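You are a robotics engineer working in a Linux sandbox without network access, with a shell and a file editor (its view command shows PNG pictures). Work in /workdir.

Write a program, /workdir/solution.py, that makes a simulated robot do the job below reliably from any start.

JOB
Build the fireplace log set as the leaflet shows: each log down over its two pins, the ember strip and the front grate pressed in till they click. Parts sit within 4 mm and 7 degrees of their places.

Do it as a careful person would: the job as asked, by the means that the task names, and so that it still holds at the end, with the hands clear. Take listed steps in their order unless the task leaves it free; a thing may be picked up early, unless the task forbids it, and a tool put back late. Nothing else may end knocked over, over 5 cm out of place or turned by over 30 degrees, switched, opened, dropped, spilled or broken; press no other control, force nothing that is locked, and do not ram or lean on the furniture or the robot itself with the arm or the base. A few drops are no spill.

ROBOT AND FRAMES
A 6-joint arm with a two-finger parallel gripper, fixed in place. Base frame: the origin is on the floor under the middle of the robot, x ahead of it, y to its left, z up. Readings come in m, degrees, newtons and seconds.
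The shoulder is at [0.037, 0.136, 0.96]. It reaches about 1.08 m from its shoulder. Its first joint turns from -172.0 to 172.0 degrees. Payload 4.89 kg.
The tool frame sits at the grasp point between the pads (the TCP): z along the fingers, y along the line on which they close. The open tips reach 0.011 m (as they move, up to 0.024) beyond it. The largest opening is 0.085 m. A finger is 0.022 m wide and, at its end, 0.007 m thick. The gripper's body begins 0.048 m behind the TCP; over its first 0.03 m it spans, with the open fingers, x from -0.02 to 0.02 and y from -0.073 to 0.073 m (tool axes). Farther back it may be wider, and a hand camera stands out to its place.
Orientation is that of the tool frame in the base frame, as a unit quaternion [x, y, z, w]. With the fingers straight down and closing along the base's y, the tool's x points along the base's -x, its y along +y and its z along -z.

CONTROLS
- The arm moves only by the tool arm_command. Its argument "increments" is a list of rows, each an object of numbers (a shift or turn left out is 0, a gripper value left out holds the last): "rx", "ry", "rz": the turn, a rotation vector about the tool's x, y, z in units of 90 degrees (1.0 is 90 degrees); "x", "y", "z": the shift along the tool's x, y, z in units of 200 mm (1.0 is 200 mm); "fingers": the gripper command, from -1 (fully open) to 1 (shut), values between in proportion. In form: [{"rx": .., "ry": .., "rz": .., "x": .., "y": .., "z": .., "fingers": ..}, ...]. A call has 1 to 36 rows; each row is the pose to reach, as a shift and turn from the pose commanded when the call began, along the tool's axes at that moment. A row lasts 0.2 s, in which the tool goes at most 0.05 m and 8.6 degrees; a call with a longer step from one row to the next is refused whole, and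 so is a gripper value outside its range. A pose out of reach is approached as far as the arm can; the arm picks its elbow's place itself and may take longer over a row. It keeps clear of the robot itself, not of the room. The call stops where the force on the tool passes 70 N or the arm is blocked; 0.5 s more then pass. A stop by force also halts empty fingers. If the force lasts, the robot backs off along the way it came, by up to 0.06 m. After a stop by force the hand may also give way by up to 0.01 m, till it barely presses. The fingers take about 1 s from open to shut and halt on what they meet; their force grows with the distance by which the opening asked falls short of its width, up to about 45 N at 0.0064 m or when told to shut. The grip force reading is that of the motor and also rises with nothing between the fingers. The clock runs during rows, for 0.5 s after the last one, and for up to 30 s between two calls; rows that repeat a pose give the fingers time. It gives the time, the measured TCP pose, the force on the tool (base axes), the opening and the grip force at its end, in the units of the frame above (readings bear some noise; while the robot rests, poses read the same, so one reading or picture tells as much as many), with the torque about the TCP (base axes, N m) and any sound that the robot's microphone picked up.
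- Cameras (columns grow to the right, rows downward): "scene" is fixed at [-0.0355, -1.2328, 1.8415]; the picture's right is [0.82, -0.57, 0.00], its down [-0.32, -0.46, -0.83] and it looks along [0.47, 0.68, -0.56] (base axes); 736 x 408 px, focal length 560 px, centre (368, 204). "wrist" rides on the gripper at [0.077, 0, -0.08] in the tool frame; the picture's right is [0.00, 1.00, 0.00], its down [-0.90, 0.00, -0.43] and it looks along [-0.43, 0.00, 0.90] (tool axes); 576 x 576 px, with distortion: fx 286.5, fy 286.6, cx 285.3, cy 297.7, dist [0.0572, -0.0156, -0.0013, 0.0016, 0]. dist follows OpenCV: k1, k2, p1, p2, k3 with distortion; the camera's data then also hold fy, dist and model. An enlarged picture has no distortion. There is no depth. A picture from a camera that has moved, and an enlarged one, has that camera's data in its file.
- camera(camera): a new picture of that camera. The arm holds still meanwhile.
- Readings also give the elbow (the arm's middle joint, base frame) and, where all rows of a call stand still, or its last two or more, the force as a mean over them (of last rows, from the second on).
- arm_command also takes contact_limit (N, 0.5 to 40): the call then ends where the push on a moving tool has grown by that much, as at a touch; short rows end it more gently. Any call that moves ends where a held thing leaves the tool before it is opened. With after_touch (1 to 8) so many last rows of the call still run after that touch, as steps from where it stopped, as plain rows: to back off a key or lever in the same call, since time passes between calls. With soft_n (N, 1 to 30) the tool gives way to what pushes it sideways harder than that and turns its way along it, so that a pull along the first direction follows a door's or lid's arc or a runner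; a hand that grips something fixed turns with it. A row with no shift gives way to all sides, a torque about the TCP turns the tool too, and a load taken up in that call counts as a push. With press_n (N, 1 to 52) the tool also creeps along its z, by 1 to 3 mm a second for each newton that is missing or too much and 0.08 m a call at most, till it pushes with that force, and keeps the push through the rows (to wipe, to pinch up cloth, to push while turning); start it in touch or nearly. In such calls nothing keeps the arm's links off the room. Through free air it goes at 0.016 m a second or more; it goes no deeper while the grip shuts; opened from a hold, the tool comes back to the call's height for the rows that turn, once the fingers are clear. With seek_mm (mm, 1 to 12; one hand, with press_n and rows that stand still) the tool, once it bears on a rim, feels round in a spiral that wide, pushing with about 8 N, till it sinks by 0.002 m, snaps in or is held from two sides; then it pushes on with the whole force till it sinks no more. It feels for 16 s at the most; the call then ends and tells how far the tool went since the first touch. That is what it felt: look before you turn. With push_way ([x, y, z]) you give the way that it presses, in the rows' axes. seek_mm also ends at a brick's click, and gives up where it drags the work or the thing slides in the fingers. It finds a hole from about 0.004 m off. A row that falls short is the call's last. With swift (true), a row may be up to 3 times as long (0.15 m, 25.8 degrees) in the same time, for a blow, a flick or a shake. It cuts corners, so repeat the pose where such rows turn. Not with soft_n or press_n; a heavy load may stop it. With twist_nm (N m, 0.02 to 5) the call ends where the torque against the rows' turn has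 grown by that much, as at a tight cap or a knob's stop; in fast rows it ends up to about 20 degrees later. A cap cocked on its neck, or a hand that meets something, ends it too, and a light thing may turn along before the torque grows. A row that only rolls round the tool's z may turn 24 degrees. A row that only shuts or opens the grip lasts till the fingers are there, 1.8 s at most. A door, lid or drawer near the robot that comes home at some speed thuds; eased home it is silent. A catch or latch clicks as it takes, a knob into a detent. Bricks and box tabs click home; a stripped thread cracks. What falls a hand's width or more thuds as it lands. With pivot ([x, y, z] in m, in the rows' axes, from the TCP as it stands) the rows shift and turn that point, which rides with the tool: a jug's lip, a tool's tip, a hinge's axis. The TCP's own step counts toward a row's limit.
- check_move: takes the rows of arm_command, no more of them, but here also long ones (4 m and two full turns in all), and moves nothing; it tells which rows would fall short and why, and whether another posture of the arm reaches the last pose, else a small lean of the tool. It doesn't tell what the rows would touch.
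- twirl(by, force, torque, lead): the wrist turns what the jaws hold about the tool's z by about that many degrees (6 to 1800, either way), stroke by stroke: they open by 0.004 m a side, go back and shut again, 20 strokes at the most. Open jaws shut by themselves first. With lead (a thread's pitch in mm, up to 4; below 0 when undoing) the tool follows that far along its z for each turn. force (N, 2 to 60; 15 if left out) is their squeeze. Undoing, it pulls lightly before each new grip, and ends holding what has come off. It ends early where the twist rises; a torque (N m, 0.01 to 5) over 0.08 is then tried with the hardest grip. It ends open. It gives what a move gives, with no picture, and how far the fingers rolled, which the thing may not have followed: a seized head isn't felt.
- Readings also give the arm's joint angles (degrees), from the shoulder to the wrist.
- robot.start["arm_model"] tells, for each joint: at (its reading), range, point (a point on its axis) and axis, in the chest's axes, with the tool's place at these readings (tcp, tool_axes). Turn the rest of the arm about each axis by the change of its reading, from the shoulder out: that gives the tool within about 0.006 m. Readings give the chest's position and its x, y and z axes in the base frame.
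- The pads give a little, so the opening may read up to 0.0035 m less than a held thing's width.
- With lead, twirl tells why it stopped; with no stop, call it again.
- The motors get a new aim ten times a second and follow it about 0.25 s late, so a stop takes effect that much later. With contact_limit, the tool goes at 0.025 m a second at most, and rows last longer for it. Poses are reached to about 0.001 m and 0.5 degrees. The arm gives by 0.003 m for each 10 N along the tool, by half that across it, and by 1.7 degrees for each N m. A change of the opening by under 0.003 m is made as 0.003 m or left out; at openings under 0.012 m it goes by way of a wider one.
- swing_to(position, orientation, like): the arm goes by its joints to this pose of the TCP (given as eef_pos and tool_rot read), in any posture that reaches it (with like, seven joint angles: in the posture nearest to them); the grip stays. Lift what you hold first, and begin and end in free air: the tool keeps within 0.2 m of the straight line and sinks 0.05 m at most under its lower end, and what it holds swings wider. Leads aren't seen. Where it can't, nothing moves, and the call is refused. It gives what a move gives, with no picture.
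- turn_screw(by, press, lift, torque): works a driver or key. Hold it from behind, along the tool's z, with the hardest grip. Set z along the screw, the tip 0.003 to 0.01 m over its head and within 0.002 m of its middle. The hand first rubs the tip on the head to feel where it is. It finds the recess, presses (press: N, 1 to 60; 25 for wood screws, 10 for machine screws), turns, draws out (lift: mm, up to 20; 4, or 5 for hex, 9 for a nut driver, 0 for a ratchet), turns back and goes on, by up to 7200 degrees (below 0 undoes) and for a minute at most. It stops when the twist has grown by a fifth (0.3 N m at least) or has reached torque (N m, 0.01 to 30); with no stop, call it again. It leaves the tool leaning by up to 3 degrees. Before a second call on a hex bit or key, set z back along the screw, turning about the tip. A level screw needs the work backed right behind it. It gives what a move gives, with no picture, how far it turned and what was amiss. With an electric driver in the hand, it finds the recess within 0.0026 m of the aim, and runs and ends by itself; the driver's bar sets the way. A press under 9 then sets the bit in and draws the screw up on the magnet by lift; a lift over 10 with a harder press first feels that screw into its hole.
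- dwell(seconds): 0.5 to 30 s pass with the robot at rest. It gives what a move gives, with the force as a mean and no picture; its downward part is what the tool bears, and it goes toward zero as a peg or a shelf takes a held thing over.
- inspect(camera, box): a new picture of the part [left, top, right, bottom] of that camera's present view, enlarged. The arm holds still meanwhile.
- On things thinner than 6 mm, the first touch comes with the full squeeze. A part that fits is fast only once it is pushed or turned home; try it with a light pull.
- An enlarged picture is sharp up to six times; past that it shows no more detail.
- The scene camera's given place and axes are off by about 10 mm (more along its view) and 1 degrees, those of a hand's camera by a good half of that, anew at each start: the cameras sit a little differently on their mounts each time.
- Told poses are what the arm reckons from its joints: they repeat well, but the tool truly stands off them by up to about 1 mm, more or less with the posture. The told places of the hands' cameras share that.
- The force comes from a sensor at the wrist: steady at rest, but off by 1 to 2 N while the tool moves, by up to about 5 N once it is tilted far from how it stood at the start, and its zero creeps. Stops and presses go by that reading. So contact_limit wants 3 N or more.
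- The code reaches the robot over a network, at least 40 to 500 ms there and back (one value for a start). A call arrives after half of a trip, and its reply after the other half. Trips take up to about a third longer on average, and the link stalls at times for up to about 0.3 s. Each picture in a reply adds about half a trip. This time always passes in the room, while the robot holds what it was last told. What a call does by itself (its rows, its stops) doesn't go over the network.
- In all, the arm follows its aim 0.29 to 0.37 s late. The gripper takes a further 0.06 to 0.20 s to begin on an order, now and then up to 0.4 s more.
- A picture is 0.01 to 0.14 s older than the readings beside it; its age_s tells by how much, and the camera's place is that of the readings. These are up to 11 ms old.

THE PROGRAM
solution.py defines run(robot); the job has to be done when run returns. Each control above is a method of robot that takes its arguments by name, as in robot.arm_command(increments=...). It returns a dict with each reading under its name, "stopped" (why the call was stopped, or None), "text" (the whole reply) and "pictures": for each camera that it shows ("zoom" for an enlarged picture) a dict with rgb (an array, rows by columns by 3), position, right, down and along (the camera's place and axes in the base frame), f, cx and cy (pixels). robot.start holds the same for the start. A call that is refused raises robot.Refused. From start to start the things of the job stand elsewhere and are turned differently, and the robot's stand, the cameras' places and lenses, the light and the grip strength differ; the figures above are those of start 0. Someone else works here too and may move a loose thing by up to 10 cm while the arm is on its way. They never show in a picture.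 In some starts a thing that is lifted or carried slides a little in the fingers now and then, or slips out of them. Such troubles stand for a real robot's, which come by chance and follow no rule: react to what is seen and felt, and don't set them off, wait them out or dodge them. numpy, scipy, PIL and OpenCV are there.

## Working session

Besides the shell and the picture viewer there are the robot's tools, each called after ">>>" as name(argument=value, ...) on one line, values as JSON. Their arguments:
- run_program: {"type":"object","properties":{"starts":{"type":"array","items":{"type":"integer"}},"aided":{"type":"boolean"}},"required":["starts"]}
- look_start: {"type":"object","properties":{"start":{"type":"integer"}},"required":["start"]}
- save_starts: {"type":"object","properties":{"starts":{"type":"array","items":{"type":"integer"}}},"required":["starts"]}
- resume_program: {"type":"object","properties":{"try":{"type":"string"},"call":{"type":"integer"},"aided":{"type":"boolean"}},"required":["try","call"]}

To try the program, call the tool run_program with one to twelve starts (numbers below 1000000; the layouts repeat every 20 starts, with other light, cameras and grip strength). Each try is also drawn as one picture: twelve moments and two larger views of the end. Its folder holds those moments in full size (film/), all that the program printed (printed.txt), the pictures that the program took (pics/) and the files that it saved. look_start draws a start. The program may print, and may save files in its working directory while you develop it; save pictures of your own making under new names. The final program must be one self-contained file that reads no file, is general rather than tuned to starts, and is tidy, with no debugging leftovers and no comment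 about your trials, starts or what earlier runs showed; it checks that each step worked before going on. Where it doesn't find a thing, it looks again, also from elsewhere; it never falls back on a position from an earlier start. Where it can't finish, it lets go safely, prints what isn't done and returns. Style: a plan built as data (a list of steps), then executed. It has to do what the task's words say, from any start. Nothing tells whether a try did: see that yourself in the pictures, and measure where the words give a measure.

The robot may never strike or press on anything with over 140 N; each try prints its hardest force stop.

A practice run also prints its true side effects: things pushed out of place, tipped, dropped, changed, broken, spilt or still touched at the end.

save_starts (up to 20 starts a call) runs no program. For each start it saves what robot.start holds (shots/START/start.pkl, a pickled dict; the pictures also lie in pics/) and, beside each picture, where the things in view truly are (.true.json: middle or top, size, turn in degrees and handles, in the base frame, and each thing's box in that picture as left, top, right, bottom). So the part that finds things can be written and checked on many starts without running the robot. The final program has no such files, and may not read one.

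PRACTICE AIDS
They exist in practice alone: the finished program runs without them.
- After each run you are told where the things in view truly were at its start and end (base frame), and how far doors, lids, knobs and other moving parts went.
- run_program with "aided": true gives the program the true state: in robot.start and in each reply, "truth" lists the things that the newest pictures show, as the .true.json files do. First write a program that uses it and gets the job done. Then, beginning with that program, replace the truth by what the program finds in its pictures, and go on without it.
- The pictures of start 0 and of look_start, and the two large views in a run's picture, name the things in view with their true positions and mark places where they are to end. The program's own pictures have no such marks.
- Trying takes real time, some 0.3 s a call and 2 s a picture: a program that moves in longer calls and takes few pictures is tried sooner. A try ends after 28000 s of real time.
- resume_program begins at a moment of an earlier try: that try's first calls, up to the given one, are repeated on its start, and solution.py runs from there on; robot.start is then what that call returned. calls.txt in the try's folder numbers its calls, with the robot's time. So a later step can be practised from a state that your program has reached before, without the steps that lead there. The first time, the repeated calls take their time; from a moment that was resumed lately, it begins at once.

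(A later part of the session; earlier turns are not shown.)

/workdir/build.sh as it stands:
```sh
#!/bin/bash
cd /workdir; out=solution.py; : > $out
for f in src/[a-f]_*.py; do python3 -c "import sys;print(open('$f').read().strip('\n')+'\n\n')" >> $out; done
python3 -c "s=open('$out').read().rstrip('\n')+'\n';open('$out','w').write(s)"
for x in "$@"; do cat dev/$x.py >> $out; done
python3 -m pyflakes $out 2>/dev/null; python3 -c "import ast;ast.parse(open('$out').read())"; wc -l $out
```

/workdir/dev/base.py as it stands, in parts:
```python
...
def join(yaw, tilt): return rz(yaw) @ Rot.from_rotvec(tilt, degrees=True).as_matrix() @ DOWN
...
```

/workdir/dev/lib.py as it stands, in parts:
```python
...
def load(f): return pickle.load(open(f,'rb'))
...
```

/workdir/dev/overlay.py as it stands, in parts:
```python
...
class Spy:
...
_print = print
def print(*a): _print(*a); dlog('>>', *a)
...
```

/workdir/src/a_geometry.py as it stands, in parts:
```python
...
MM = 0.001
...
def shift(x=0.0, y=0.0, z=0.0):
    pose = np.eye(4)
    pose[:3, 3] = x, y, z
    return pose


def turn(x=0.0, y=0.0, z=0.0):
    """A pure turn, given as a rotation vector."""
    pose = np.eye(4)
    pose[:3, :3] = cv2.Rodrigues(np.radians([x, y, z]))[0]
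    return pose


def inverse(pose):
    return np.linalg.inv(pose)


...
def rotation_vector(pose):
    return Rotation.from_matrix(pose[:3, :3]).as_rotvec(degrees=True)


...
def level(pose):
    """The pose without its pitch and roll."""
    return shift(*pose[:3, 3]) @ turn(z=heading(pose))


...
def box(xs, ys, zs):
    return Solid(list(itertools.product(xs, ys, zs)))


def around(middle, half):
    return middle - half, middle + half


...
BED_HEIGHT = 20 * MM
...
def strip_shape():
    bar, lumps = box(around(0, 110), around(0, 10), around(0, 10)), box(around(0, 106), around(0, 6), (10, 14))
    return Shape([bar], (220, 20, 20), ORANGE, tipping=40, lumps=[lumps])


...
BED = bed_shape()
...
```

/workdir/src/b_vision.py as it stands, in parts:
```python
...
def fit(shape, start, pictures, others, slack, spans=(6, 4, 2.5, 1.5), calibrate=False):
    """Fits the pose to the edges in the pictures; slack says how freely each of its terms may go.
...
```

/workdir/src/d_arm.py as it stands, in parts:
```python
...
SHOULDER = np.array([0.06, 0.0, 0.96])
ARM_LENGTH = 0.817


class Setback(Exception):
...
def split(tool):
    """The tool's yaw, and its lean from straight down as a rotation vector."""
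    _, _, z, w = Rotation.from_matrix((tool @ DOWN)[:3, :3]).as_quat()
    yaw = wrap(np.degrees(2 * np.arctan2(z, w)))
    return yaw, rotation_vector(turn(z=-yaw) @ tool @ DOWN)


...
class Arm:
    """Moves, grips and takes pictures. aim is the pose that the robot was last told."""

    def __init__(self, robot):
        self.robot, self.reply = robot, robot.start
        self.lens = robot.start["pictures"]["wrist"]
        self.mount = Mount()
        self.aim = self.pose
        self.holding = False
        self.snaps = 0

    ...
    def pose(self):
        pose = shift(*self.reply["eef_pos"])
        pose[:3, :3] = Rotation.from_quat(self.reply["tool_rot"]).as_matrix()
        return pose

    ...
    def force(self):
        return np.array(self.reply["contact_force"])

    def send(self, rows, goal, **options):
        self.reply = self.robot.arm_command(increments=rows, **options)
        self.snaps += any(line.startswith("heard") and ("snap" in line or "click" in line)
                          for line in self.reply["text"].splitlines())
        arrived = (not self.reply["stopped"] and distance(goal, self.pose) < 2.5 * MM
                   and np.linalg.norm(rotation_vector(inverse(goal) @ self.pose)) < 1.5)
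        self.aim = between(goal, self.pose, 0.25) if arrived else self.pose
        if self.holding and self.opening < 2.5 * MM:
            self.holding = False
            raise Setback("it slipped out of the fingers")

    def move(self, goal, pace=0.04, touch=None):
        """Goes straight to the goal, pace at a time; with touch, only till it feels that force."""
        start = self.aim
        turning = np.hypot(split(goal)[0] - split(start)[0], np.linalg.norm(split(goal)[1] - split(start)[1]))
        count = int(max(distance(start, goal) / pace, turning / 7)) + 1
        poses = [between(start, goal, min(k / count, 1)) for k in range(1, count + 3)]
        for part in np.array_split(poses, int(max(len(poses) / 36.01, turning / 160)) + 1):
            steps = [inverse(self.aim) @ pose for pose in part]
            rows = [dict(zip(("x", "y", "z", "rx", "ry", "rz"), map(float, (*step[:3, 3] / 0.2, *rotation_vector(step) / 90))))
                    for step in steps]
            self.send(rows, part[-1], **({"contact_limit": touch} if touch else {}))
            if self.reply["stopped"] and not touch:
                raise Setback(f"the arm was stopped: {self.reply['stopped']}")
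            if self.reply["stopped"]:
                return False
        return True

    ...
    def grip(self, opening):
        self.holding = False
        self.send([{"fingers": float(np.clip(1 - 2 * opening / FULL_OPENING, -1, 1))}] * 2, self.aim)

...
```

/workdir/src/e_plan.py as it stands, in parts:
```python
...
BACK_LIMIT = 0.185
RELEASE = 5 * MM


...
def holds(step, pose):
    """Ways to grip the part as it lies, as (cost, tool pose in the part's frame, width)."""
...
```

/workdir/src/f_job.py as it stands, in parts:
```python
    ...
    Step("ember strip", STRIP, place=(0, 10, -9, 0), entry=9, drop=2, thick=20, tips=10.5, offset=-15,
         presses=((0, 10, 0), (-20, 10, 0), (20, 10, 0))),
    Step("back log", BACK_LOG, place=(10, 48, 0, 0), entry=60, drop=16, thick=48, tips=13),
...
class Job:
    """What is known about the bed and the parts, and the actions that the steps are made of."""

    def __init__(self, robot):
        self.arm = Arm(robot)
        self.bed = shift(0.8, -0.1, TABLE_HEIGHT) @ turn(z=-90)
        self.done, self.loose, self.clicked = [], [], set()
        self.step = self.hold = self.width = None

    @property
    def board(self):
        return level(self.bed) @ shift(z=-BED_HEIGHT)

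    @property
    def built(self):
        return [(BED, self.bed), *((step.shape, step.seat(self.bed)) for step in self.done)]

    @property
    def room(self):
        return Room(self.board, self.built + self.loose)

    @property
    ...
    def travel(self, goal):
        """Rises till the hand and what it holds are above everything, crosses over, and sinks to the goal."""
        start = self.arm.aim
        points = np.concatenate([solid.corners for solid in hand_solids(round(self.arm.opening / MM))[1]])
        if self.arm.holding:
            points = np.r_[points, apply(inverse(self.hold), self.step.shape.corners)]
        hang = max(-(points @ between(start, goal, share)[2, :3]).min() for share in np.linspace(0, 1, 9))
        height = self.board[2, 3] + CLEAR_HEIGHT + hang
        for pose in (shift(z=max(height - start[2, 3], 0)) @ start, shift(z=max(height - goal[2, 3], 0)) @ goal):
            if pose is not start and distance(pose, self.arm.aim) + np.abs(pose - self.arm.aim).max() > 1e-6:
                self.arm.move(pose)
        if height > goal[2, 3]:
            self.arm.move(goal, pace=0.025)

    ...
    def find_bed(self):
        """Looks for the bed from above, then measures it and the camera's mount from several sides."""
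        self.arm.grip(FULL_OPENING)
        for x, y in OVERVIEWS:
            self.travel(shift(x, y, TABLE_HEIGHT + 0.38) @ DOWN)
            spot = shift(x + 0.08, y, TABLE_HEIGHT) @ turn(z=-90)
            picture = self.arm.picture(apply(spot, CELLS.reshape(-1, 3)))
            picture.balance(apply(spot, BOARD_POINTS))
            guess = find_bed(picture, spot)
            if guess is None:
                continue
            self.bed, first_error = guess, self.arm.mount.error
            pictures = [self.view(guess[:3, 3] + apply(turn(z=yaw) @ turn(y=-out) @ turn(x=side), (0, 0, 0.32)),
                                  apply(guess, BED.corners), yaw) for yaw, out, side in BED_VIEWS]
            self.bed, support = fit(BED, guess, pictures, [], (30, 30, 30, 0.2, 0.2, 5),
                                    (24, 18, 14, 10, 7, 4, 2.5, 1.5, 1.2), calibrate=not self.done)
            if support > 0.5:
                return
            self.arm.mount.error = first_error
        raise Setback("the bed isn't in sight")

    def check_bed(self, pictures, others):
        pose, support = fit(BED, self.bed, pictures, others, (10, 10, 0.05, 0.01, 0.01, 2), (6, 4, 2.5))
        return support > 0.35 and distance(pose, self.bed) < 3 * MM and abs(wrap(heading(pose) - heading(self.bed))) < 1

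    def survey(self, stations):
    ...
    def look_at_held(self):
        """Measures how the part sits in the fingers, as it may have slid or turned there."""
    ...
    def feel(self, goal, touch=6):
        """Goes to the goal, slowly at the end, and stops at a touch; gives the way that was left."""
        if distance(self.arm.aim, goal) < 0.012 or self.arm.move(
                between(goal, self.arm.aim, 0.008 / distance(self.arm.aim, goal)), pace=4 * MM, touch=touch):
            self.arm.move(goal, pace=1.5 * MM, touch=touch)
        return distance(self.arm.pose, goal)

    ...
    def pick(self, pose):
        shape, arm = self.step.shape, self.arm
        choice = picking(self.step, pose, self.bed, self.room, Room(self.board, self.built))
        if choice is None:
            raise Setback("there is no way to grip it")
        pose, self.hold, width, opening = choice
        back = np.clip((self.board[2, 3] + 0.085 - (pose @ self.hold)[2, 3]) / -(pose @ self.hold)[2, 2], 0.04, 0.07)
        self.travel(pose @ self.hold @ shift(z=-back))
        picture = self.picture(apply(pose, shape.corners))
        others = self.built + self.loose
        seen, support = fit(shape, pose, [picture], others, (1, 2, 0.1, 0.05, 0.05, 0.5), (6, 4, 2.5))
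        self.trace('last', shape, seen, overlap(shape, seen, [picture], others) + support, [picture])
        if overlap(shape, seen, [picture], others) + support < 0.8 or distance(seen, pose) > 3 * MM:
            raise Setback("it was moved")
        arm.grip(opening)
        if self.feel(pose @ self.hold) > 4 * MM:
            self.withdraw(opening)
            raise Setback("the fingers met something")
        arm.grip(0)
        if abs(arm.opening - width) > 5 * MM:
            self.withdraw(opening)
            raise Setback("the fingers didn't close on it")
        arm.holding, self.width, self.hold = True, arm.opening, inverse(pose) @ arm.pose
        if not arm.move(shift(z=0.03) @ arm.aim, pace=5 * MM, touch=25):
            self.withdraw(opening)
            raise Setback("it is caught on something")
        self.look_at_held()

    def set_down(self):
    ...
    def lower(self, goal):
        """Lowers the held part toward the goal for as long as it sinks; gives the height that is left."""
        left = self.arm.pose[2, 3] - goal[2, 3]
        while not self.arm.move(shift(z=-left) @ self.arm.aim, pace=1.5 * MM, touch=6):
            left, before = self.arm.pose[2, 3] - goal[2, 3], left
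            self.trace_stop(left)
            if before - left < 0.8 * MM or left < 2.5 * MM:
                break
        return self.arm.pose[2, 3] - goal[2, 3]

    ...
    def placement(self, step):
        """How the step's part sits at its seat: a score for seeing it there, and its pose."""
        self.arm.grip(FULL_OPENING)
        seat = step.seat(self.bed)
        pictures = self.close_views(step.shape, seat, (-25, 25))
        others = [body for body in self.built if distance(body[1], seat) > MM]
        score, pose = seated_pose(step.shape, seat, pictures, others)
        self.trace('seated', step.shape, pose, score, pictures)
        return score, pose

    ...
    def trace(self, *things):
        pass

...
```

```bash
cd /workdir && cut -c1-220 runs/011_start61/dev.txt; wc -l src/*
```

```text
21 survey ember s 1,-122 r-0 ; charred 292,-46 r0 ; front l -265,-75 r-1 ; front l -255,80 r-1 ; front g 355,0 r-0 ; back lo -351,-0 r3 ; birch l 216,30 r-4
27 51s examine ember strip 1.91 [   0.  -122.2  -10.1] h0.0 p0.0 r0.0  | err [-0.2 -0.1 -1.5] -0.4 tilt 0
30 56s last ember strip 0.39 [   0.  -122.   -10.1] h-0.0 p0.0 r0.0  | err [12.  26.9 -1.5] -0.5 tilt 0
>> ember strip: it was moved
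39 survey ember s 28,-134 r-0 ; charred 293,-46 r-3 ; front l -265,-75 r-1 ; front g 356,-0 r-0 ; front l -255,80 r-0 ; back lo -351,0 r3 ; birch l 216,30 r-0
45 82s examine ember strip 1.89 [  27.4 -134.1  -10.1] h0.1 p0.0 r0.0  | err [-0.3 -0.3 -1.5] -0.3 tilt 0
48 88s last ember strip 1.95 [  27.4 -133.8  -10.1] h0.1 p0.0 r0.0  | err [ 0.  -0.3 -1.5] -0.3 tilt 0
54 100s held ember strip 1.89 [  27.3 -134.    19.6] h0.1 p-0.9 r0.0 slid [-0.2  0.2 -0.2] [ 0.  -0.9 -0. ] w20.0 | err [-0.2 -0.2 -1.8] -0.3 tilt 0
58 106s held ember strip 1.80 [-0.2 10.3 17.9] h0.2 p0.5 r0.2 slid [ 0.1 -0.2  1.6] [0.  0.6 0. ] w20.0 | err [-0.6  0.1 -0.6] -0.3 tilt 1
60   left 0.6 F [-0.7 -0.7  3.5] T [  0.2 -21.   -8. ] [ 0.1 10.1  3.7] h-0.1 p-0.2 r0.0
68   left -7.9 F [-0.2 -0.8  4.5] T [ 1. -3. -3.] 
69   left -7.8 F [-0.6 -1.6  8.1] T [-4.9 -7.  -6. ] 
70   left -7.7 F [-0.8 -3.1 11.7] T [-8.  -2.1 -6. ] 
   call 71 127.9 ['heard: snap']
71   left -6.6 F [-1.6 -5.5 14.9] T [-4. -3. -3.] 
78 140s seated ember strip 0.71 [-0.1 10.1  0.6] h-0.0 p-0.1 r0.7  | err [ 0.1  0.  -1.9] -0.5 tilt 0
83 survey front l -265,-74 r-1 ; charred 293,-46 r0 ; front l -255,81 r-0 ; front g 357,0 r-0 ; back lo -351,0 r3 ; birch l 216,30 r0
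89 161s examine back log 1.30 [-349.7    0.2    0.3] h90.0 p-0.0 r-0.9  | err [-0.1 -0.3 -0.2] -0.4 tilt 0
92 168s last back log 1.79 [-349.7   -0.2    0.3] h90.0 p-0.0 r-0.9  | err [-0.4 -0.3 -0.2] -0.4 tilt 0
98 180s held back log 1.47 [-350.    -0.9   30.8] h90.0 p0.2 r0.5 slid [-1.4 -0.   0.5] [ 1.4  0.1 -0. ] w48.4 | err [-1.2  0.   0.2] -0.4 tilt 0
102 187s held back log 1.73 [10.2 47.5 87.7] h0.0 p0.8 r0.0 slid [ 0.4 -0.1  0.5] [0.  0.9 0. ] w48.4 | err [0.5 0.5 0.2] -0.4 tilt 1
105   left -0.7 F [-0.5  0.6  1.6] T [-3.  6. -1.] [ 9.8 48.  23.3] h0.0 p0.2 r-0.1
113 212s seated back log 0.71 [10.7 47.8 20. ] h0.3 p0.1 r-0.2  | err [-0.3 -0.1 -0.5] -0.1 tilt 0
118 survey charred 292,-46 r0 ; front g 358,0 r-0 ; front l -265,-75 r-1 ; front l -255,80 r-1 ; birch l 215,30 r-0
124 231s examine front log 1.72 [-264.8  -75.2    0.1] h90.0 p-0.0 r-0.4  | err [-0.1 -0.6 -0.4] -0.5 tilt 0
127 237s last front log 1.79 [-265.2  -75.3    0.1] h90.0 p-0.0 r-0.4  | err [-0.2 -0.2 -0.4] -0.5 tilt 0
133 249s held front log 1.45 [-264.8  -74.7   29.1] h89.9 p-0.5 r-1.0 slid [ 0.5  0.1 -1. ] [-0.6 -0.6  0. ] w44.4 | err [ 0.4  0.4 -1.4] -0.6 tilt 0
137 256s held front log 1.48 [-75.2 -24.1  86.9] h0.2 p0.2 r0.4 slid [-0.6  0.1  0.5] [0.5 0.3 0. ] w44.4 | err [ 0.5  0.4 -0.6] -0.3 tilt 1
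140   left 3.2 F [-0.4 -0.2  0.4] T [-3. -5.  2.] [-75.4 -23.5  23.7] h0.0 p-0.3 r0.4
141   left 2.7 F [-1.1 -1.   0.2] T [ -5.9 -10.    2. ] [-75.6 -23.9  23.2] h0.0 p-0.4 r0.6
141   left 1.2 F [-1.1 -1.   0.2] T [ -5.9 -10.    2. ] [-75.6 -23.9  23.2] h0.0 p-0.4 r0.6
149 283s seated front log 0.76 [-75.2 -24.4  20.2] h-0.4 p0.1 r0.0  | err [-0.8  0.4 -0.3] 0.1 tilt 0
154 survey charred 292,-46 r0 ; front g 358,-0 r-0 ; front l -255,81 r-1 ; birch l 217,30 r-4
160 302s examine front log 1.64 [-254.6   79.8    0.2] h90.0 p-0.0 r-1.3  | err [-0.2 -0.1 -0.3] -0.5 tilt 0
163 306s last front log 1.70 [-254.7   79.8    0.2] h90.0 p-0.0 r-1.3  | err [-0.2  0.1 -0.3] -0.5 tilt 0
   call 168 318.7 ['stopped in row 6: the held thing left the tool; the commanded pose is now the measured one']
>> right front log: it slipped out of the fingers
   call 169 319.7 ['stopped in row 3: the held thing left the tool; the commanded pose is now the measured one']
  247 src/a_geometry.py
  207 src/b_vision.py
  167 src/c_search.py
  110 src/d_arm.py
  181 src/e_plan.py
  319 src/f_job.py
 1231 total
```

```bash
cd /workdir && python3 - <<'E'
p='/workdir/src/a_geometry.py'; s=open(p).read()
s=s.replace("box(around(0, 106), around(0, 6), (10, 14))","box(around(0, 108), around(0, 7), (10, 16))")
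open(p,'w').write(s)
p='/workdir/src/d_arm.py'; s=open(p).read()
s=s.replace('''        if self.holding and self.opening < 2.5 * MM:
            self.holding = False
            raise''','''        if self.holding and (self.opening < 2.5 * MM or "left the tool" in (self.reply["stopped"] or "")):
            self.grip(self.holding + RELEASE)
            raise''')
s=s.replace("        self.holding = False\n","        self.holding = 0\n")
s=s.replace("ARM_LENGTH = 0.817\n","ARM_LENGTH = 0.817\nRELEASE = 5 * MM\n")
s=s.replace('aim is the pose that the robot was last told."""','aim is the pose last told, and holding the width of what it holds."""')
open(p,'w').write(s)
p='/workdir/src/e_plan.py'; s=open(p).read()
s=s.replace("RELEASE = 5 * MM\n","")
open(p,'w').write(s)
p='/workdir/src/f_job.py'; s=open(p).read()
s=s.replace("arm.holding, self.width, self.hold = True, arm.opening, inverse","arm.holding, self.hold = arm.opening, inverse")
s=s.replace("self.step = self.hold = self.width = None","self.step = self.hold = None").replace("self.width","self.arm.holding")
s=s.replace("((0, 10, 0), (-20, 10, 0), (20, 10, 0))","((0, 16, 0), (-20, 16, 0), (20, 16, 0))")
open(p,'w').write(s)
E
cat > dev/exp1.py <<'E'

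def run(robot):
    job = Job.__new__(Job); r = Spy(robot)
    robot.start['pictures'] = {'wrist': None}
    job.arm = a = Arm(r); job.bed = shift(.826,-.108,.77)@turn(z=-90)
    p0 = a.pose; z0 = p0[2,3]
    for dx,dy,dyaw in [(0,0,0),(0,1,0),(0,-1,0),(0,2,0),(0,-2,0),(0,3,0),(0,-3,0),(0,4,0),(1,0,0),(-1,0,0),(2,0,0),(-2,0,0),(3,0,0),(-3,0,0),(0,0,1),(0,0,-2),(0,0,0)]:
        g = p0 @ shift(-dx*MM, dy*MM) @ turn(z=dyaw)
        a.move(g); e0 = (inverse(p0) @ a.pose)[:3,3]/MM; f0 = a.force
        out = []
        for k in range(3):
            ok = a.move(shift(z=g[2,3]-.022-a.aim[2,3]) @ a.aim, pace=1.5*MM, touch=6)
            out.append(f"{(inverse(p0) @ a.pose)[:3,3]/MM} F{a.force-f0} T{np.array(a.reply['torque'])*100}")
            if ok: break
        _print((dx,dy,dyaw), e0, ok, ' | '.join(out))
        a.move(shift(z=z0-a.pose[2,3]) @ a.pose, pace=4*MM)
E
./build.sh overlay exp1
```

```text
1309 solution.py
```

>>> resume_program(try="011_start61", call=103)

```text
start 61: the program ran to its end; ended at 330 s after 65 calls; force stops 0; side effects: ls back is still touched; picture: runs/012_start61/film.png
truly, at the start (base frame, m): log bed middle [0.826, -0.108, 0.79], turned -90.0 degrees; back log middle [0.829, 0.242, 0.77], turned 0.0 degrees; front log middle [0.753, 0.158, 0.77], turned 0.0 degrees; front log middle [0.908, 0.146, 0.77], turned 0.0 degrees; birch log middle [0.854, -0.323, 0.764], turned 0.0 degrees; charred log middle [0.778, -0.399, 0.764], turned 160.0 degrees; ember strip middle [0.704, -0.107, 0.763], turned -90.0 degrees; front grate middle [0.823, -0.463, 0.776], turned 0.0 degrees; plywood board middle [0.826, -0.108, 0.746], turned -90.0 degrees
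truly, at the end (base frame, m): log bed middle [0.826, -0.108, 0.79], turned -91.0 degrees; back log middle [0.873, -0.12, 0.856], turned -90.0 degrees; front log middle [0.753, 0.158, 0.77], turned 0.0 degrees; front log middle [0.908, 0.146, 0.77], turned 0.0 degrees; birch log middle [0.854, -0.323, 0.764], turned 0.0 degrees; charred log middle [0.778, -0.4, 0.764], turned 160.0 degrees; ember strip middle [0.836, -0.109, 0.774], turned -91.0 degrees; front grate middle [0.823, -0.463, 0.776], turned 0.0 degrees; plywood board middle [0.826, -0.108, 0.746], turned -90.0 degrees; helicopter leaflet middle [1.139, -0.27, 0.873], turned 90.0 degrees; log set leaflet middle [1.104, 0.168, 0.873], turned -92.0 degrees
(0, 0, 0) [0. 0. 0.] True [ 0.8  1.  22.3] F[1.9 2.  0.5] T[ 5. -6. -1.]
(0, 1, 0) [0.3 0.7 0.6] True [ 0.8  1.6 22.5] F[0.  0.4 0.8] T[-1.  3.  0.]
(0, -1, 0) [-0.2 -1.   0.1] True [ 0.6 -0.2  9.5] F[2.  2.5 1.2] T[  4.  -8. -10.] | [ 0.5  0.3 14.7] F[ 3.   2.4 -1. ] T[-8. -5. -2.] | [ 0.6  0.7 21. ] F[4.  3.6 2.1] T[  9. -11.   0.]
(0, 2, 0) [-0.4  0.5  0.2] True [ 0.7  1.4 22.1] F[0.  2.9 1.6] T[12.  2.  1.]
(0, -2, 0) [ 0.2 -2.5  0.5] False [-0.1 -0.8  8.5] F[-0.2 -0.5  0.9] T[  5. -10.  -2.] | [ 0.  -1.1  8.3] F[ 2.5 -0.1  1. ] T[  1. -12. -13.] | [ 0.1 -1.   8.6] F[ 3.2 -0.8  1. ] T[  9. -12. -12.]
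(0, 3, 0) [-0.2  2.2  0.3] True [ 0.6  2.3 21.3] F[-2.7  2.2  2.4] T[ 7. -2. -5.]
(0, -3, 0) [-0.4 -3.3  0.4] False [ 0.1 -1.9  6.2] F[ 0.9 -0.1  1.5] T[  5. -10. -10.] | [ 1.  -2.6  6.5] F[0.7 0.1 1.8] T[  9. -14. -10.] | [ 0.9 -2.2  6.7] F[1.3 0.6 1.5] T[  9.  -6. -10.]
(0, 4, 0) [-0.6  3.4 -0.1] False [-0.4  2.9  8.8] F[-0.2 -0.1  0.3] T[-6. -3.  3.] | [-0.5  3.1  8.4] F[-0.1 -0.1  0.1] T[-4.  2.  4.] | [-0.6  2.9  9. ] F[ 0.5 -0.3 -0.2] T[-5. -1.  0.]
(1, 0, 0) [-1.   1.4  0.2] True [ 0.3  1.5 22.1] F[-0.3  3.4  2.2] T[20.  0.  1.]
(-1, 0, 0) [ 1.  -0.   0.1] True [ 1.6  1.1 22. ] F[ 0.3 -0.3  0.7] T[-3.  4. -1.]
(2, 0, 0) [-2.2  0.2 -0.1] False [-0.7  0.5  9.5] F[-0.5  0.   0.6] T[-5. -2.  0.] | [-0.6  0.3  9.6] F[-0.1 -0.6  0.7] T[ 1. -1. -2.] | [-0.8  0.3  9.4] F[-0.1  1.2  1.3] T[0. 2. 0.]
(-2, 0, 0) [1.7 0.5 0.6] True [ 1.5  1.2 22.7] F[-0.5  0.6  0.6] T[-2.  0.  1.]
(3, 0, 0) [-3.1  0.5 -0.3] False [-3.7  0.1  5.2] F[0.  0.1 0.8] T[ 9. -1.  2.] | [-3.7 -0.   5.7] F[ 0.2 -0.1  0.8] T[8. 1. 0.] | [-1.4  0.   8.3] F[1.1 3.2 1.1] T[24.  1. -4.]
(-3, 0, 0) [ 1.8 -0.1 -0.4] True [ 2.   0.6 21.7] F[ 0.  -0.2  0.1] T[0. 1. 2.]
(0, 0, 1) [-0.4 -0.5  0.4] True [ 0.3  1.5 22.1] F[1.9 2.  1.5] T[ 1. -8. 18.]
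(0, 0, -2) [-0.5 -0.5 -0.2] False [0.2 1.1 9.1] F[ 1.3 -0.1  1.6] T[ -1.  -9. -23.] | [0.4 0.8 9.4] F[ 2.7 -0.7  1.5] T[ -3. -10. -15.] | [0.4 0.7 9.5] F[0.7 0.2 0.9] T[ -6.  -1. -20.]
(0, 0, 0) [-0.  -0.5 -0.6] True [ 0.3  0.3 22.8] F[2.  2.2 1.5] T[  7.  -9. -15.]
```

```bash
cd /workdir && cat > dev/exp1.py <<'E'

def run(robot):
    job = Job.__new__(Job); r = Spy(robot)
    robot.start['pictures'] = {'wrist': None}
    job.arm = a = Arm(r)
    p0 = a.pose @ shift(.7*MM, 1*MM); z0 = p0[2,3]
    send = a.send
    for opt in (dict(soft_n=2), dict()):
      for dx,dy,dyaw in [(0,0,0),(0,2,0),(0,-2,0),(0,3,0),(0,-3,0),(2,0,0),(-2,0,0),(3,0,0),(-3,0,0),(0,0,2),(0,0,0)]:
        g = p0 @ shift(dx*MM, dy*MM) @ turn(z=dyaw)
        a.send = send
        a.move(g); e0 = (inverse(p0) @ a.pose)[:3,3]/MM; f0 = a.force
        out = []
        a.send = lambda rows, goal, **k: send(rows, goal, **k, **opt)
        for k in range(2):
            ok = a.move(shift(z=g[2,3]-.022-a.aim[2,3]) @ a.aim, pace=1.5*MM, touch=12)
            out.append(f"{(inverse(p0) @ a.pose)[:3,3]/MM} {rotation_vector(inverse(p0) @ a.pose)} F{a.force-f0}")
            if ok: break
        _print(opt,(dx,dy,dyaw), e0[:2], ok, ' | '.join(out))
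        a.send = send
        a.move(shift(z=z0-a.pose[2,3]) @ a.pose, pace=4*MM)
E
./build.sh overlay exp1
```

```text
1314 solution.py
```

>>> resume_program(try="011_start61", call=103)

```text
start 61: the program ran to its end; ended at 365 s after 70 calls; force stops 0; side effects: ls back is still touched; picture: runs/013_start61/film.png
truly, at the start (base frame, m): log bed middle [0.826, -0.108, 0.79], turned -90.0 degrees; back log middle [0.829, 0.242, 0.77], turned 0.0 degrees; front log middle [0.753, 0.158, 0.77], turned 0.0 degrees; front log middle [0.908, 0.146, 0.77], turned 0.0 degrees; birch log middle [0.854, -0.323, 0.764], turned 0.0 degrees; charred log middle [0.778, -0.399, 0.764], turned 160.0 degrees; ember strip middle [0.704, -0.107, 0.763], turned -90.0 degrees; front grate middle [0.823, -0.463, 0.776], turned 0.0 degrees; plywood board middle [0.826, -0.108, 0.746], turned -90.0 degrees
truly, at the end (base frame, m): log bed middle [0.826, -0.108, 0.79], turned -91.0 degrees; back log middle [0.875, -0.12, 0.856], turned -91.0 degrees; front log middle [0.753, 0.158, 0.77], turned 0.0 degrees; front log middle [0.908, 0.146, 0.77], turned 0.0 degrees; birch log middle [0.854, -0.323, 0.764], turned 0.0 degrees; charred log middle [0.778, -0.4, 0.764], turned 160.0 degrees; ember strip middle [0.836, -0.108, 0.774], turned -91.0 degrees; front grate middle [0.823, -0.463, 0.776], turned 0.0 degrees; plywood board middle [0.826, -0.108, 0.746], turned -90.0 degrees; helicopter leaflet middle [1.139, -0.27, 0.873], turned 90.0 degrees; log set leaflet middle [1.104, 0.168, 0.873], turned -92.0 degrees
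{'soft_n': 2} (0, 0, 0) [0.4 0.6] True [ 0.4  0.5 22.5] [-0.  0. -0.] F[0.  0.2 0.2]
{'soft_n': 2} (0, 2, 0) [-0.4  1.5] True [ 0.7  1.5 21.8] [ 0.4 -0.2 -0. ] F[0.1 0.  0.1]
{'soft_n': 2} (0, -2, 0) [ 0.6 -2.1] True [ 0.5 -0.4 22.5] [-0.7  0.1  0. ] F[-0.3  0.4  1.5]
{'soft_n': 2} (0, 3, 0) [0.2 3.2] True [ 0.9  1.3 21.3] [-0.2  0.2 -0. ] F[-0.3 -0.2  0.2]
{'soft_n': 2} (0, -3, 0) [ 0.3 -4.8] False [ 0.3 -4.5  5.9] [-0.2  0.6 -0. ] F[-0.8  0.2  3.1] | [ 0.3 -4.5  5.9] [-0.3  0.6 -0.1] F[-0.2 -0.3  3.3]
{'soft_n': 2} (2, 0, 0) [1.7 0.7] True [ 1.6  0.7 21.8] [-0.2  0.  -0.1] F[ 0.5 -1.   0.4]
{'soft_n': 2} (-2, 0, 0) [-2.6  0. ] True [-0.5  0.5 22.1] [-0.3  1.3 -0.1] F[ 0.1 -0.4  0.6]
{'soft_n': 2} (3, 0, 0) [3.6 0.2] True [ 1.3  0.5 21.7] [ 0.   0.6 -0.2] F[0.4 0.4 0.4]
{'soft_n': 2} (-3, 0, 0) [-3.8  0.7] True [-0.7  0.6 11. ] [-0.2  0.9  0.2] F[-0.9  3.6  0.6] | [-0.2  0.9 20. ] [-0.2  0.7  0.3] F[-0.7  2.8  0.6]
{'soft_n': 2} (0, 0, 2) [-1.1  0.1] True [ 0.2  0.9 21.6] [-0.1 -0.1  0.2] F[ 1.3 -0.1  0.7]
{'soft_n': 2} (0, 0, 0) [-0.6  0.5] True [ 0.3  0.3 21.5] [-0.1 -0.1  0.2] F[ 0.5 -0.4  0.8]
{} (0, 0, 0) [-0.1 -0.1] True [ 0.7  0.5 21.6] [-0.1 -0.1  0.2] F[ 0.  -0.4  1. ]
{} (0, 2, 0) [0.2 1.5] True [ 0.1  1.6 21.5] [ 0.4  0.2 -0. ] F[-2.7 -0.9  1.6]
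{} (0, -2, 0) [ 0.4 -1.9] True [ 0.1 -0.1 21.9] [-0.4  0.1  0.2] F[ 3.8 -0.2  1.5]
{} (0, 3, 0) [0.  2.9] True [ 0.1  1.4 22. ] [ 0.2  0.1 -0. ] F[-6.3 -0.4  3.2]
{} (0, -3, 0) [-0.  -3.1] True [ 0.4 -0.2 21. ] [-0.4  0.1  0.2] F[ 6. -1.  2.]
{} (2, 0, 0) [2.2 0.6] True [ 1.5  0.3 22.5] [0.2 0.1 0.2] F[ 0.7 -4.1  2. ]
{} (-2, 0, 0) [-2.1  0.8] True [-0.   0.2 22.1] [-0.2  0.1  0. ] F[0.1 3.6 0.9]
{} (3, 0, 0) [2.7 0.6] True [ 1.5  1.  21.8] [-0.2 -0.2  0.2] F[ 0.  -2.7  1.9]
{} (-3, 0, 0) [-2.5  0.2] True [-0.7  0.4 11. ] [ 0.1  0.7 -0. ] F[-0.3  4.3 -0.1] | [-0.3  0.1 21.4] [ 0.2  0.5 -0.1] F[-0.7  6.   2.6]
{} (0, 0, 2) [-1.5 -0.4] False [-1.  -0.2  9.2] [0.  0.  1.5] F[-1.2  0.3  1.8] | [-1.2  0.4 10.1] [0.3 0.2 1.1] F[-2.7  1.9  2.6]
{} (0, 0, 0) [-1.2  0.2] True [-0.4  0.7 22.1] [-0.2 -0.2  0.5] F[-0.6 -0.6  0.4]
```

```bash
cd /workdir && python3 - <<'E'
import json,glob,numpy as np
for s in range(20):
    J=json.load(open(glob.glob(f'shots/{s}/pics/*scene*.true.json')[0])); J=J if isinstance(J,list) else J.get('things',J)
    d={t['name']:t for t in J}
    if 'plywood board' in d and 'log bed' in d:
        e=np.array(d['log bed']['centre'])-d['plywood board']['centre']
        if abs(e[:2]).max()>.001 or d['log bed']['yaw']!=d['plywood board']['yaw']: print(s,e,d['log bed']['yaw'],d['plywood board']['yaw'])
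    else: print(s,'missing',list(d))
p='/workdir/src/d_arm.py'; s=open(p).read()
s=s.replace('''    def move(self, goal, pace=0.04, touch=None):
        """Goes straight to the goal, pace at a time; with touch, only till it feels that force."""''','''    def move(self, goal, pace=0.04, **options):
        """Goes straight to the goal, pace at a time; False if a contact_limit ended the way early."""''')
s=s.replace('''**({"contact_limit": touch} if touch else {}))''','''**options)''').replace('''and not touch:''','''and "contact_limit" not in options:''')
open(p,'w').write(s)
p='/workdir/src/f_job.py'; s=open(p).read()
s=s.replace("pace=4 * MM, touch=touch","pace=4 * MM, contact_limit=touch").replace("pace=1.5 * MM, touch=touch","pace=1.5 * MM, contact_limit=touch")
s=s.replace("pace=5 * MM, touch=25","pace=5 * MM, contact_limit=25").replace("pace=1.5 * MM, touch=6)","pace=1.5 * MM, contact_limit=12, soft_n=2)")
s=s.replace('''        self.done, self.loose''','''        self.board = self.bed @ shift(z=-BED_HEIGHT)
        self.done, self.loose''')
s=s.replace('''    @property
    def board(self):
        return level(self.bed) @ shift(z=-BED_HEIGHT)

''','')
s=s.replace('''            if support > 0.5:
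                return
''','''            if support > 0.5:
                self.board = self.board if self.step else level(self.bed) @ shift(z=-BED_HEIGHT)
                return
''')
s=s.replace('''    def check_bed(self, pictures, others):
        pose, support = fit(BED, self.bed, pictures, others, (10, 10, 0.05, 0.01, 0.01, 2), (6, 4, 2.5))
''','''    def check_bed(self, pictures, others):
        pose, support = fit(BED, self.bed, pictures, others, (10, 10, 0.05, 0.01, 0.01, 2), (6, 4, 2.5, 1.5))
        self.trace('bed', BED, pose, support, [])
''')
s=s.replace('''                    self.look_at_held()
            left''','''                    picture = self.look_at_held()
                    self.check_bed([picture], self.built[1:] + [(step.shape, self.held)])
            left''')
s=s.replace('''        self.trace('seated',''','''        self.check_bed(pictures, others[1:] + [(step.shape, pose)])
        self.trace('seated',''')
open(p,'w').write(s)
E
./build.sh overlay
cat > dev/summ.py <<'E'
import sys,glob,re
for d in sorted(glob.glob(f'/workdir/runs/{sys.argv[1]}_*'),key=lambda x:int(x.split('start')[1])):
    try: L=open(d+'/dev.txt').read().split('\n')
    except FileNotFoundError: continue
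    print('==',d.split('/')[-1])
    for l in L:
        m=re.search(r'slid \[(.*?)\] \[(.*?)\]',l); e=re.search(r'err \[(.*?)\]',l)
        big=m and (max(abs(float(x)) for x in m[1].split())>2.5 or max(abs(float(x)) for x in m[2].split())>2.5)
        bad=e and max(abs(float(x)) for x in e[1].split())>2.6
        if big or bad or l.startswith('>>') and 'Not done: []' not in l or ('call' in l and 'snap' not in l) or ' lay ' in l: print('  ',re.sub(r' +',' ',l)[:190].replace('; the commanded pose is now the measured one',''))
E
```

```text
0 missing ['log bed', 'back log', 'front log', 'birch log', 'charred log', 'ember strip', 'front grate']
2 missing ['log bed', 'back log', 'front log', 'birch log', 'charred log', 'ember strip', 'front grate']
4 missing ['log bed', 'back log', 'front log', 'birch log', 'charred log', 'ember strip', 'front grate']
5 missing ['log bed', 'back log', 'front log', 'birch log', 'charred log', 'ember strip', 'front grate']
6 missing ['log bed', 'back log', 'front log', 'birch log', 'charred log', 'ember strip', 'front grate']
12 missing ['log bed', 'back log', 'front log', 'birch log', 'charred log', 'ember strip', 'front grate']
13 missing ['log bed', 'back log', 'front log', 'birch log', 'charred log', 'ember strip', 'front grate']
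14 missing ['log bed', 'back log', 'front log', 'birch log', 'charred log', 'ember strip', 'front grate']
16 missing ['log bed', 'back log', 'front log', 'birch log', 'charred log', 'ember strip', 'front grate']
19 missing ['log bed', 'back log', 'front log', 'birch log', 'charred log', 'ember strip', 'front grate']
1294 solution.py
```

>>> run_program(starts=[60,62,63,64,65,66,67,72,73,75], aided=true)

```text
start 60: the program ran to its end; ended at 584 s after 321 calls; force stops 0; side effects: none; picture: runs/014_start60/film.png
truly, at the start (base frame, m): log bed middle [0.833, -0.056, 0.79], turned -88.0 degrees; back log middle [0.818, 0.293, 0.77], turned 2.0 degrees; front log middle [0.747, 0.205, 0.77], turned 2.0 degrees; front log middle [0.902, 0.202, 0.77], turned 2.0 degrees; birch log middle [0.872, -0.27, 0.764], turned 2.0 degrees; charred log middle [0.809, -0.321, 0.764], turned -175.0 degrees; ember strip middle [0.711, -0.061, 0.763], turned -88.0 degrees; front grate middle [0.848, -0.411, 0.776], turned 2.0 degrees
truly, at the end (base frame, m): log bed middle [0.833, -0.056, 0.79], turned -88.0 degrees; back log middle [0.882, -0.065, 0.79], turned -88.0 degrees; front log middle [0.806, 0.018, 0.79], turned -87.0 degrees; front log middle [0.812, -0.133, 0.79], turned 92.0 degrees; birch log middle [0.791, -0.234, 0.764], turned 1.0 degrees; charred log middle [0.809, -0.321, 0.764], turned -175.0 degrees; ember strip middle [0.843, -0.056, 0.774], turned -88.0 degrees; front grate middle [0.848, -0.411, 0.776], turned 2.0 degrees
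birch log: it was moved
birch log: there is no way to grip it
birch log: there is no way to grip it
birch log: there is no way to grip it
birch log: there is no way to grip it
birch log: there is no way to grip it
birch log: there is no way to grip it
birch log: there is no way to grip it
birch log: there is no way to grip it
birch log: there is no way to grip it
birch log: there is no way to grip it
birch log: there is no way to grip it
Not done: ['birch log', 'charred log', 'front grate']

start 62: the program ran to its end; ended at 1223 s after 648 calls; force stops 0; side effects: none; picture: runs/014_start62/film.png
truly, at the start (base frame, m): log bed middle [0.774, -0.052, 0.79], turned -88.0 degrees; back log middle [0.777, 0.334, 0.77], turned -8.0 degrees; front log middle [0.689, 0.21, 0.77], turned 2.0 degrees; front log middle [0.845, 0.205, 0.77], turned 2.0 degrees; birch log middle [0.812, -0.266, 0.764], turned 2.0 degrees; charred log middle [0.754, -0.338, 0.764], turned 2.0 degrees; ember strip middle [0.652, -0.057, 0.763], turned -88.0 degrees; front grate middle [0.787, -0.407, 0.776], turned 2.0 degrees
truly, at the end (base frame, m): log bed middle [0.775, -0.052, 0.79], turned -88.0 degrees; back log middle [0.824, -0.061, 0.79], turned -88.0 degrees; front log middle [0.748, 0.022, 0.79], turned 93.0 degrees; front log middle [0.753, -0.128, 0.79], turned -88.0 degrees; birch log middle [0.784, 0.031, 0.824], turned -35.0 degrees; charred log middle [0.789, -0.108, 0.824], turned -24.0 degrees; ember strip middle [0.785, -0.052, 0.774], turned -88.0 degrees; front grate middle [0.712, -0.054, 0.787], turned -88.0 degrees; plywood board middle [0.774, -0.052, 0.746], turned -88.0 degrees
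front grate: it doesn't sit in its place
front grate: the bed isn't in sight
front grate: the bed isn't in sight
front grate: the bed isn't in sight
front grate: the bed isn't in sight
front grate: the bed isn't in sight
front grate: the bed isn't in sight
Not done: ['front grate']

start 63: the program ran to its end; ended at 1326 s after 755 calls; force stops 0; side effects: none; picture: runs/014_start63/film.png
truly, at the start (base frame, m): log bed middle [0.828, -0.022, 0.79], turned -86.0 degrees; back log middle [0.806, 0.327, 0.77], turned 4.0 degrees; front log middle [0.736, 0.238, 0.77], turned 4.0 degrees; front log middle [0.892, 0.237, 0.77], turned 4.0 degrees; birch log middle [0.871, -0.235, 0.764], turned 4.0 degrees; charred log middle [0.816, -0.308, 0.764], turned 4.0 degrees; ember strip middle [0.706, -0.03, 0.763], turned -86.0 degrees; front grate middle [0.85, -0.376, 0.776], turned 4.0 degrees; plywood board middle [0.828, -0.022, 0.746], turned -86.0 degrees
truly, at the end (base frame, m): log bed middle [0.828, -0.021, 0.79], turned -86.0 degrees; back log middle [0.876, -0.029, 0.79], turned -86.0 degrees; front log middle [0.8, 0.051, 0.79], turned -86.0 degrees; front log middle [0.809, -0.098, 0.79], turned 94.0 degrees; birch log middle [0.834, 0.062, 0.824], turned -34.0 degrees; charred log middle [0.843, -0.078, 0.824], turned -23.0 degrees; ember strip middle [0.838, -0.021, 0.774], turned -86.0 degrees; front grate middle [0.724, -0.028, 0.776], turned -86.0 degrees
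birch log: it was moved
birch log: the fingers met something
birch log: the fingers met something
Not done: ['front grate']

start 64: the program ran to its end; ended at 1272 s after 663 calls; force stops 0; side effects: none; picture: runs/014_start64/film.png
truly, at the start (base frame, m): log bed middle [0.814, -0.212, 0.79], turned -91.0 degrees; back log middle [0.818, 0.138, 0.77], turned -1.0 degrees; front log middle [0.742, 0.054, 0.77], turned -1.0 degrees; front log middle [0.897, 0.042, 0.77], turned -1.0 degrees; birch log middle [0.842, -0.427, 0.764], turned -1.0 degrees; charred log middle [0.781, -0.497, 0.764], turned -1.0 degrees; ember strip middle [0.692, -0.211, 0.763], turned -91.0 degrees; front grate middle [0.816, -0.583, 0.756], turned -11.0 degrees
truly, at the end (base frame, m): log bed middle [0.815, -0.212, 0.79], turned -91.0 degrees; back log middle [0.864, -0.222, 0.79], turned 89.0 degrees; front log middle [0.792, -0.137, 0.79], turned -89.0 degrees; front log middle [0.791, -0.286, 0.79], turned -90.0 degrees; birch log middle [0.828, -0.129, 0.824], turned -38.0 degrees; charred log middle [0.828, -0.269, 0.824], turned -26.0 degrees; ember strip middle [0.825, -0.212, 0.774], turned -91.0 degrees; front grate middle [0.71, -0.209, 0.776], turned -90.0 degrees
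ember strip: it slipped out of the fingers
front grate: it slipped out of the fingers
front grate: it slipped out of the fingers
Not done: ['front grate']

start 65: the program ran to its end; ended at 1060 s after 622 calls; force stops 0; side effects: none; picture: runs/014_start65/film.png
truly, at the start (base frame, m): log bed middle [0.83, 0.0, 0.79], turned -89.0 degrees; back log middle [0.826, 0.35, 0.77], turned 1.0 degrees; front log middle [0.752, 0.264, 0.77], turned 1.0 degrees; front log middle [0.907, 0.255, 0.77], turned 1.0 degrees; birch log middle [0.862, -0.215, 0.764], turned 1.0 degrees; charred log middle [0.803, -0.286, 0.764], turned 1.0 degrees; ember strip middle [0.708, -0.002, 0.763], turned -89.0 degrees; front grate middle [0.851, -0.36, 0.756], turned 1.0 degrees
truly, at the end (base frame, m): log bed middle [0.83, 0.0, 0.79], turned -89.0 degrees; back log middle [0.878, -0.01, 0.79], turned -89.0 degrees; front log middle [0.805, 0.074, 0.79], turned -89.0 degrees; front log middle [0.806, -0.076, 0.79], turned 91.0 degrees; birch log middle [0.84, 0.083, 0.824], turned -37.0 degrees; charred log middle [0.843, -0.057, 0.824], turned -25.0 degrees; ember strip middle [0.84, 0.0, 0.774], turned -89.0 degrees; front grate middle [0.726, -0.001, 0.776], turned -89.0 degrees
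Not done: ['front grate']

start 66: the program ran to its end; ended at 670 s after 388 calls; force stops 0; side effects: none; picture: runs/014_start66/film.png
truly, at the start (base frame, m): log bed middle [0.816, -0.162, 0.79], turned -92.0 degrees; back log middle [0.829, 0.188, 0.77], turned -2.0 degrees; front log middle [0.734, 0.09, 0.77], turned -91.0 degrees; front log middle [0.905, 0.09, 0.77], turned -2.0 degrees; birch log middle [0.839, -0.378, 0.764], turned -2.0 degrees; charred log middle [0.777, -0.446, 0.764], turned -2.0 degrees; ember strip middle [0.695, -0.158, 0.763], turned -92.0 degrees; front grate middle [0.804, -0.517, 0.776], turned -2.0 degrees
truly, at the end (base frame, m): log bed middle [0.817, -0.162, 0.79], turned -92.0 degrees; back log middle [0.865, -0.174, 0.79], turned -92.0 degrees; front log middle [0.795, -0.087, 0.79], turned 89.0 degrees; front log middle [0.79, -0.237, 0.79], turned 88.0 degrees; birch log middle [0.831, -0.079, 0.824], turned -39.0 degrees; charred log middle [0.827, -0.219, 0.824], turned -28.0 degrees; ember strip middle [0.827, -0.163, 0.774], turned -92.0 degrees; front grate middle [0.754, -0.16, 0.787], turned -92.0 degrees
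Not done: []

start 67: the program ran to its end; ended at 1372 s after 709 calls; force stops 0; side effects: none; picture: runs/014_start67/film.png
truly, at the start (base frame, m): log bed middle [0.733, -0.177, 0.79], turned -87.0 degrees; back log middle [0.717, 0.173, 0.77], turned 3.0 degrees; front log middle [0.646, 0.084, 0.77], turned 3.0 degrees; front log middle [0.801, 0.082, 0.77], turned 3.0 degrees; birch log middle [0.758, -0.362, 0.764], turned -3.0 degrees; charred log middle [0.717, -0.463, 0.764], turned 3.0 degrees; ember strip middle [0.612, -0.183, 0.763], turned -87.0 degrees; front grate middle [0.737, -0.549, 0.756], turned 20.0 degrees; plywood board middle [0.733, -0.177, 0.746], turned -87.0 degrees
truly, at the end (base frame, m): log bed middle [0.734, -0.176, 0.79], turned -87.0 degrees; back log middle [0.782, -0.184, 0.79], turned -87.0 degrees; front log middle [0.706, -0.101, 0.79], turned -87.0 degrees; front log middle [0.713, -0.252, 0.79], turned -87.0 degrees; birch log middle [0.742, -0.093, 0.824], turned -35.0 degrees; charred log middle [0.748, -0.233, 0.824], turned -23.0 degrees; ember strip middle [0.744, -0.175, 0.774], turned -87.0 degrees; front grate middle [0.629, -0.178, 0.776], turned -88.0 degrees; plywood board middle [0.734, -0.176, 0.746], turned -87.0 degrees
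Not done: ['front grate']

start 72: the program ran to its end; ended at 548 s after 248 calls; force stops 0; side effects: none; picture: runs/014_start72/film.png
truly, at the start (base frame, m): log bed middle [0.831, -0.172, 0.79], turned -87.0 degrees; back log middle [0.814, 0.177, 0.77], turned 3.0 degrees; front log middle [0.743, 0.089, 0.77], turned 3.0 degrees; front log middle [0.899, 0.086, 0.77], turned 3.0 degrees; birch log middle [0.871, -0.386, 0.764], turned 3.0 degrees; charred log middle [0.815, -0.458, 0.764], turned 3.0 degrees; ember strip middle [0.726, -0.168, 0.76], turned -86.0 degrees; front grate middle [0.848, -0.527, 0.776], turned 3.0 degrees
truly, at the end (base frame, m): log bed middle [0.831, -0.172, 0.79], turned -87.0 degrees; back log middle [0.814, 0.177, 0.77], turned 3.0 degrees; front log middle [0.743, 0.089, 0.77], turned 3.0 degrees; front log middle [0.899, 0.086, 0.77], turned 3.0 degrees; birch log middle [0.872, -0.386, 0.764], turned 3.0 degrees; charred log middle [0.815, -0.458, 0.764], turned 3.0 degrees; ember strip middle [0.733, -0.153, 0.76], turned -88.0 degrees; front grate middle [0.848, -0.527, 0.776], turned 3.0 degrees
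ember strip: it slipped out of the fingers
ember strip: it slipped out of the fingers
ember strip: it slipped out of the fingers
ember strip: it slipped out of the fingers
ember strip: it slipped out of the fingers
ember strip: it slipped out of the fingers
ember strip: there is no way to grip it
ember strip: there is no way to grip it
ember strip: there is no way to grip it
ember strip: there is no way to grip it
ember strip: there is no way to grip it
ember strip: there is no way to grip it
Not done: ['ember strip', 'back log', 'left front log', 'right front log', 'birch log', 'charred log', 'front grate']

start 73: the program ran to its end; ended at 798 s after 355 calls; force stops 1, the hardest at 70 N; side effects: none; picture: runs/014_start73/film.png
truly, at the start (base frame, m): log bed middle [0.764, -0.103, 0.79], turned -89.0 degrees; back log middle [0.756, 0.247, 0.77], turned 1.0 degrees; front log middle [0.683, 0.16, 0.77], turned 1.0 degrees; front log middle [0.838, 0.154, 0.77], turned 1.0 degrees; birch log middle [0.798, -0.317, 0.764], turned 1.0 degrees; charred log middle [0.74, -0.389, 0.764], turned 1.0 degrees; ember strip middle [0.636, -0.08, 0.76], turned -77.0 degrees; front grate middle [0.772, -0.458, 0.776], turned 1.0 degrees
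truly, at the end (base frame, m): log bed middle [0.764, -0.103, 0.79], turned -89.0 degrees; back log middle [0.756, 0.247, 0.77], turned 1.0 degrees; front log middle [0.683, 0.16, 0.77], turned 1.0 degrees; front log middle [0.838, 0.154, 0.77], turned 1.0 degrees; birch log middle [0.798, -0.317, 0.764], turned 1.0 degrees; charred log middle [0.74, -0.389, 0.764], turned 1.0 degrees; ember strip middle [0.646, -0.004, 0.76], turned -89.0 degrees; front grate middle [0.772, -0.458, 0.776], turned 1.0 degrees; plywood board middle [0.764, -0.103, 0.746], turned -89.0 degrees
Not done: ['ember strip', 'back log', 'left front log', 'right front log', 'birch log', 'charred log', 'front grate']

start 75: the program ran to its end; ended at 666 s after 321 calls; force stops 0; side effects: none; picture: runs/014_start75/film.png
truly, at the start (base frame, m): log bed middle [0.822, -0.104, 0.79], turned -91.0 degrees; back log middle [0.826, 0.246, 0.77], turned -1.0 degrees; front log middle [0.75, 0.162, 0.77], turned -1.0 degrees; front log middle [0.905, 0.15, 0.77], turned -1.0 degrees; birch log middle [0.85, -0.319, 0.764], turned -1.0 degrees; charred log middle [0.789, -0.388, 0.764], turned -1.0 degrees; ember strip middle [0.684, -0.062, 0.76], turned -73.0 degrees; front grate middle [0.811, -0.471, 0.756], turned 164.0 degrees
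truly, at the end (base frame, m): log bed middle [0.828, -0.105, 0.79], turned -89.0 degrees; back log middle [0.826, 0.246, 0.77], turned -1.0 degrees; front log middle [0.75, 0.162, 0.77], turned -1.0 degrees; front log middle [0.905, 0.15, 0.77], turned -1.0 degrees; birch log middle [0.85, -0.319, 0.764], turned -1.0 degrees; charred log middle [0.789, -0.388, 0.764], turned -1.0 degrees; ember strip middle [0.72, -0.052, 0.76], turned -80.0 degrees; front grate middle [0.812, -0.471, 0.756], turned 164.0 degrees
ember strip: it slipped out of the fingers
ember strip: it slipped out of the fingers
ember strip: it slipped out of the fingers
ember strip: it slipped out of the fingers
ember strip: it slipped out of the fingers
ember strip: it slipped out of the fingers
ember strip: it slipped out of the fingers
ember strip: it slipped out of the fingers
ember strip: it slipped out of the fingers
ember strip: it slipped out of the fingers
ember strip: it slipped out of the fingers
ember strip: it slipped out of the fingers
Not done: ['ember strip', 'back log', 'left front log', 'right front log', 'birch log', 'charred log', 'front grate']
```

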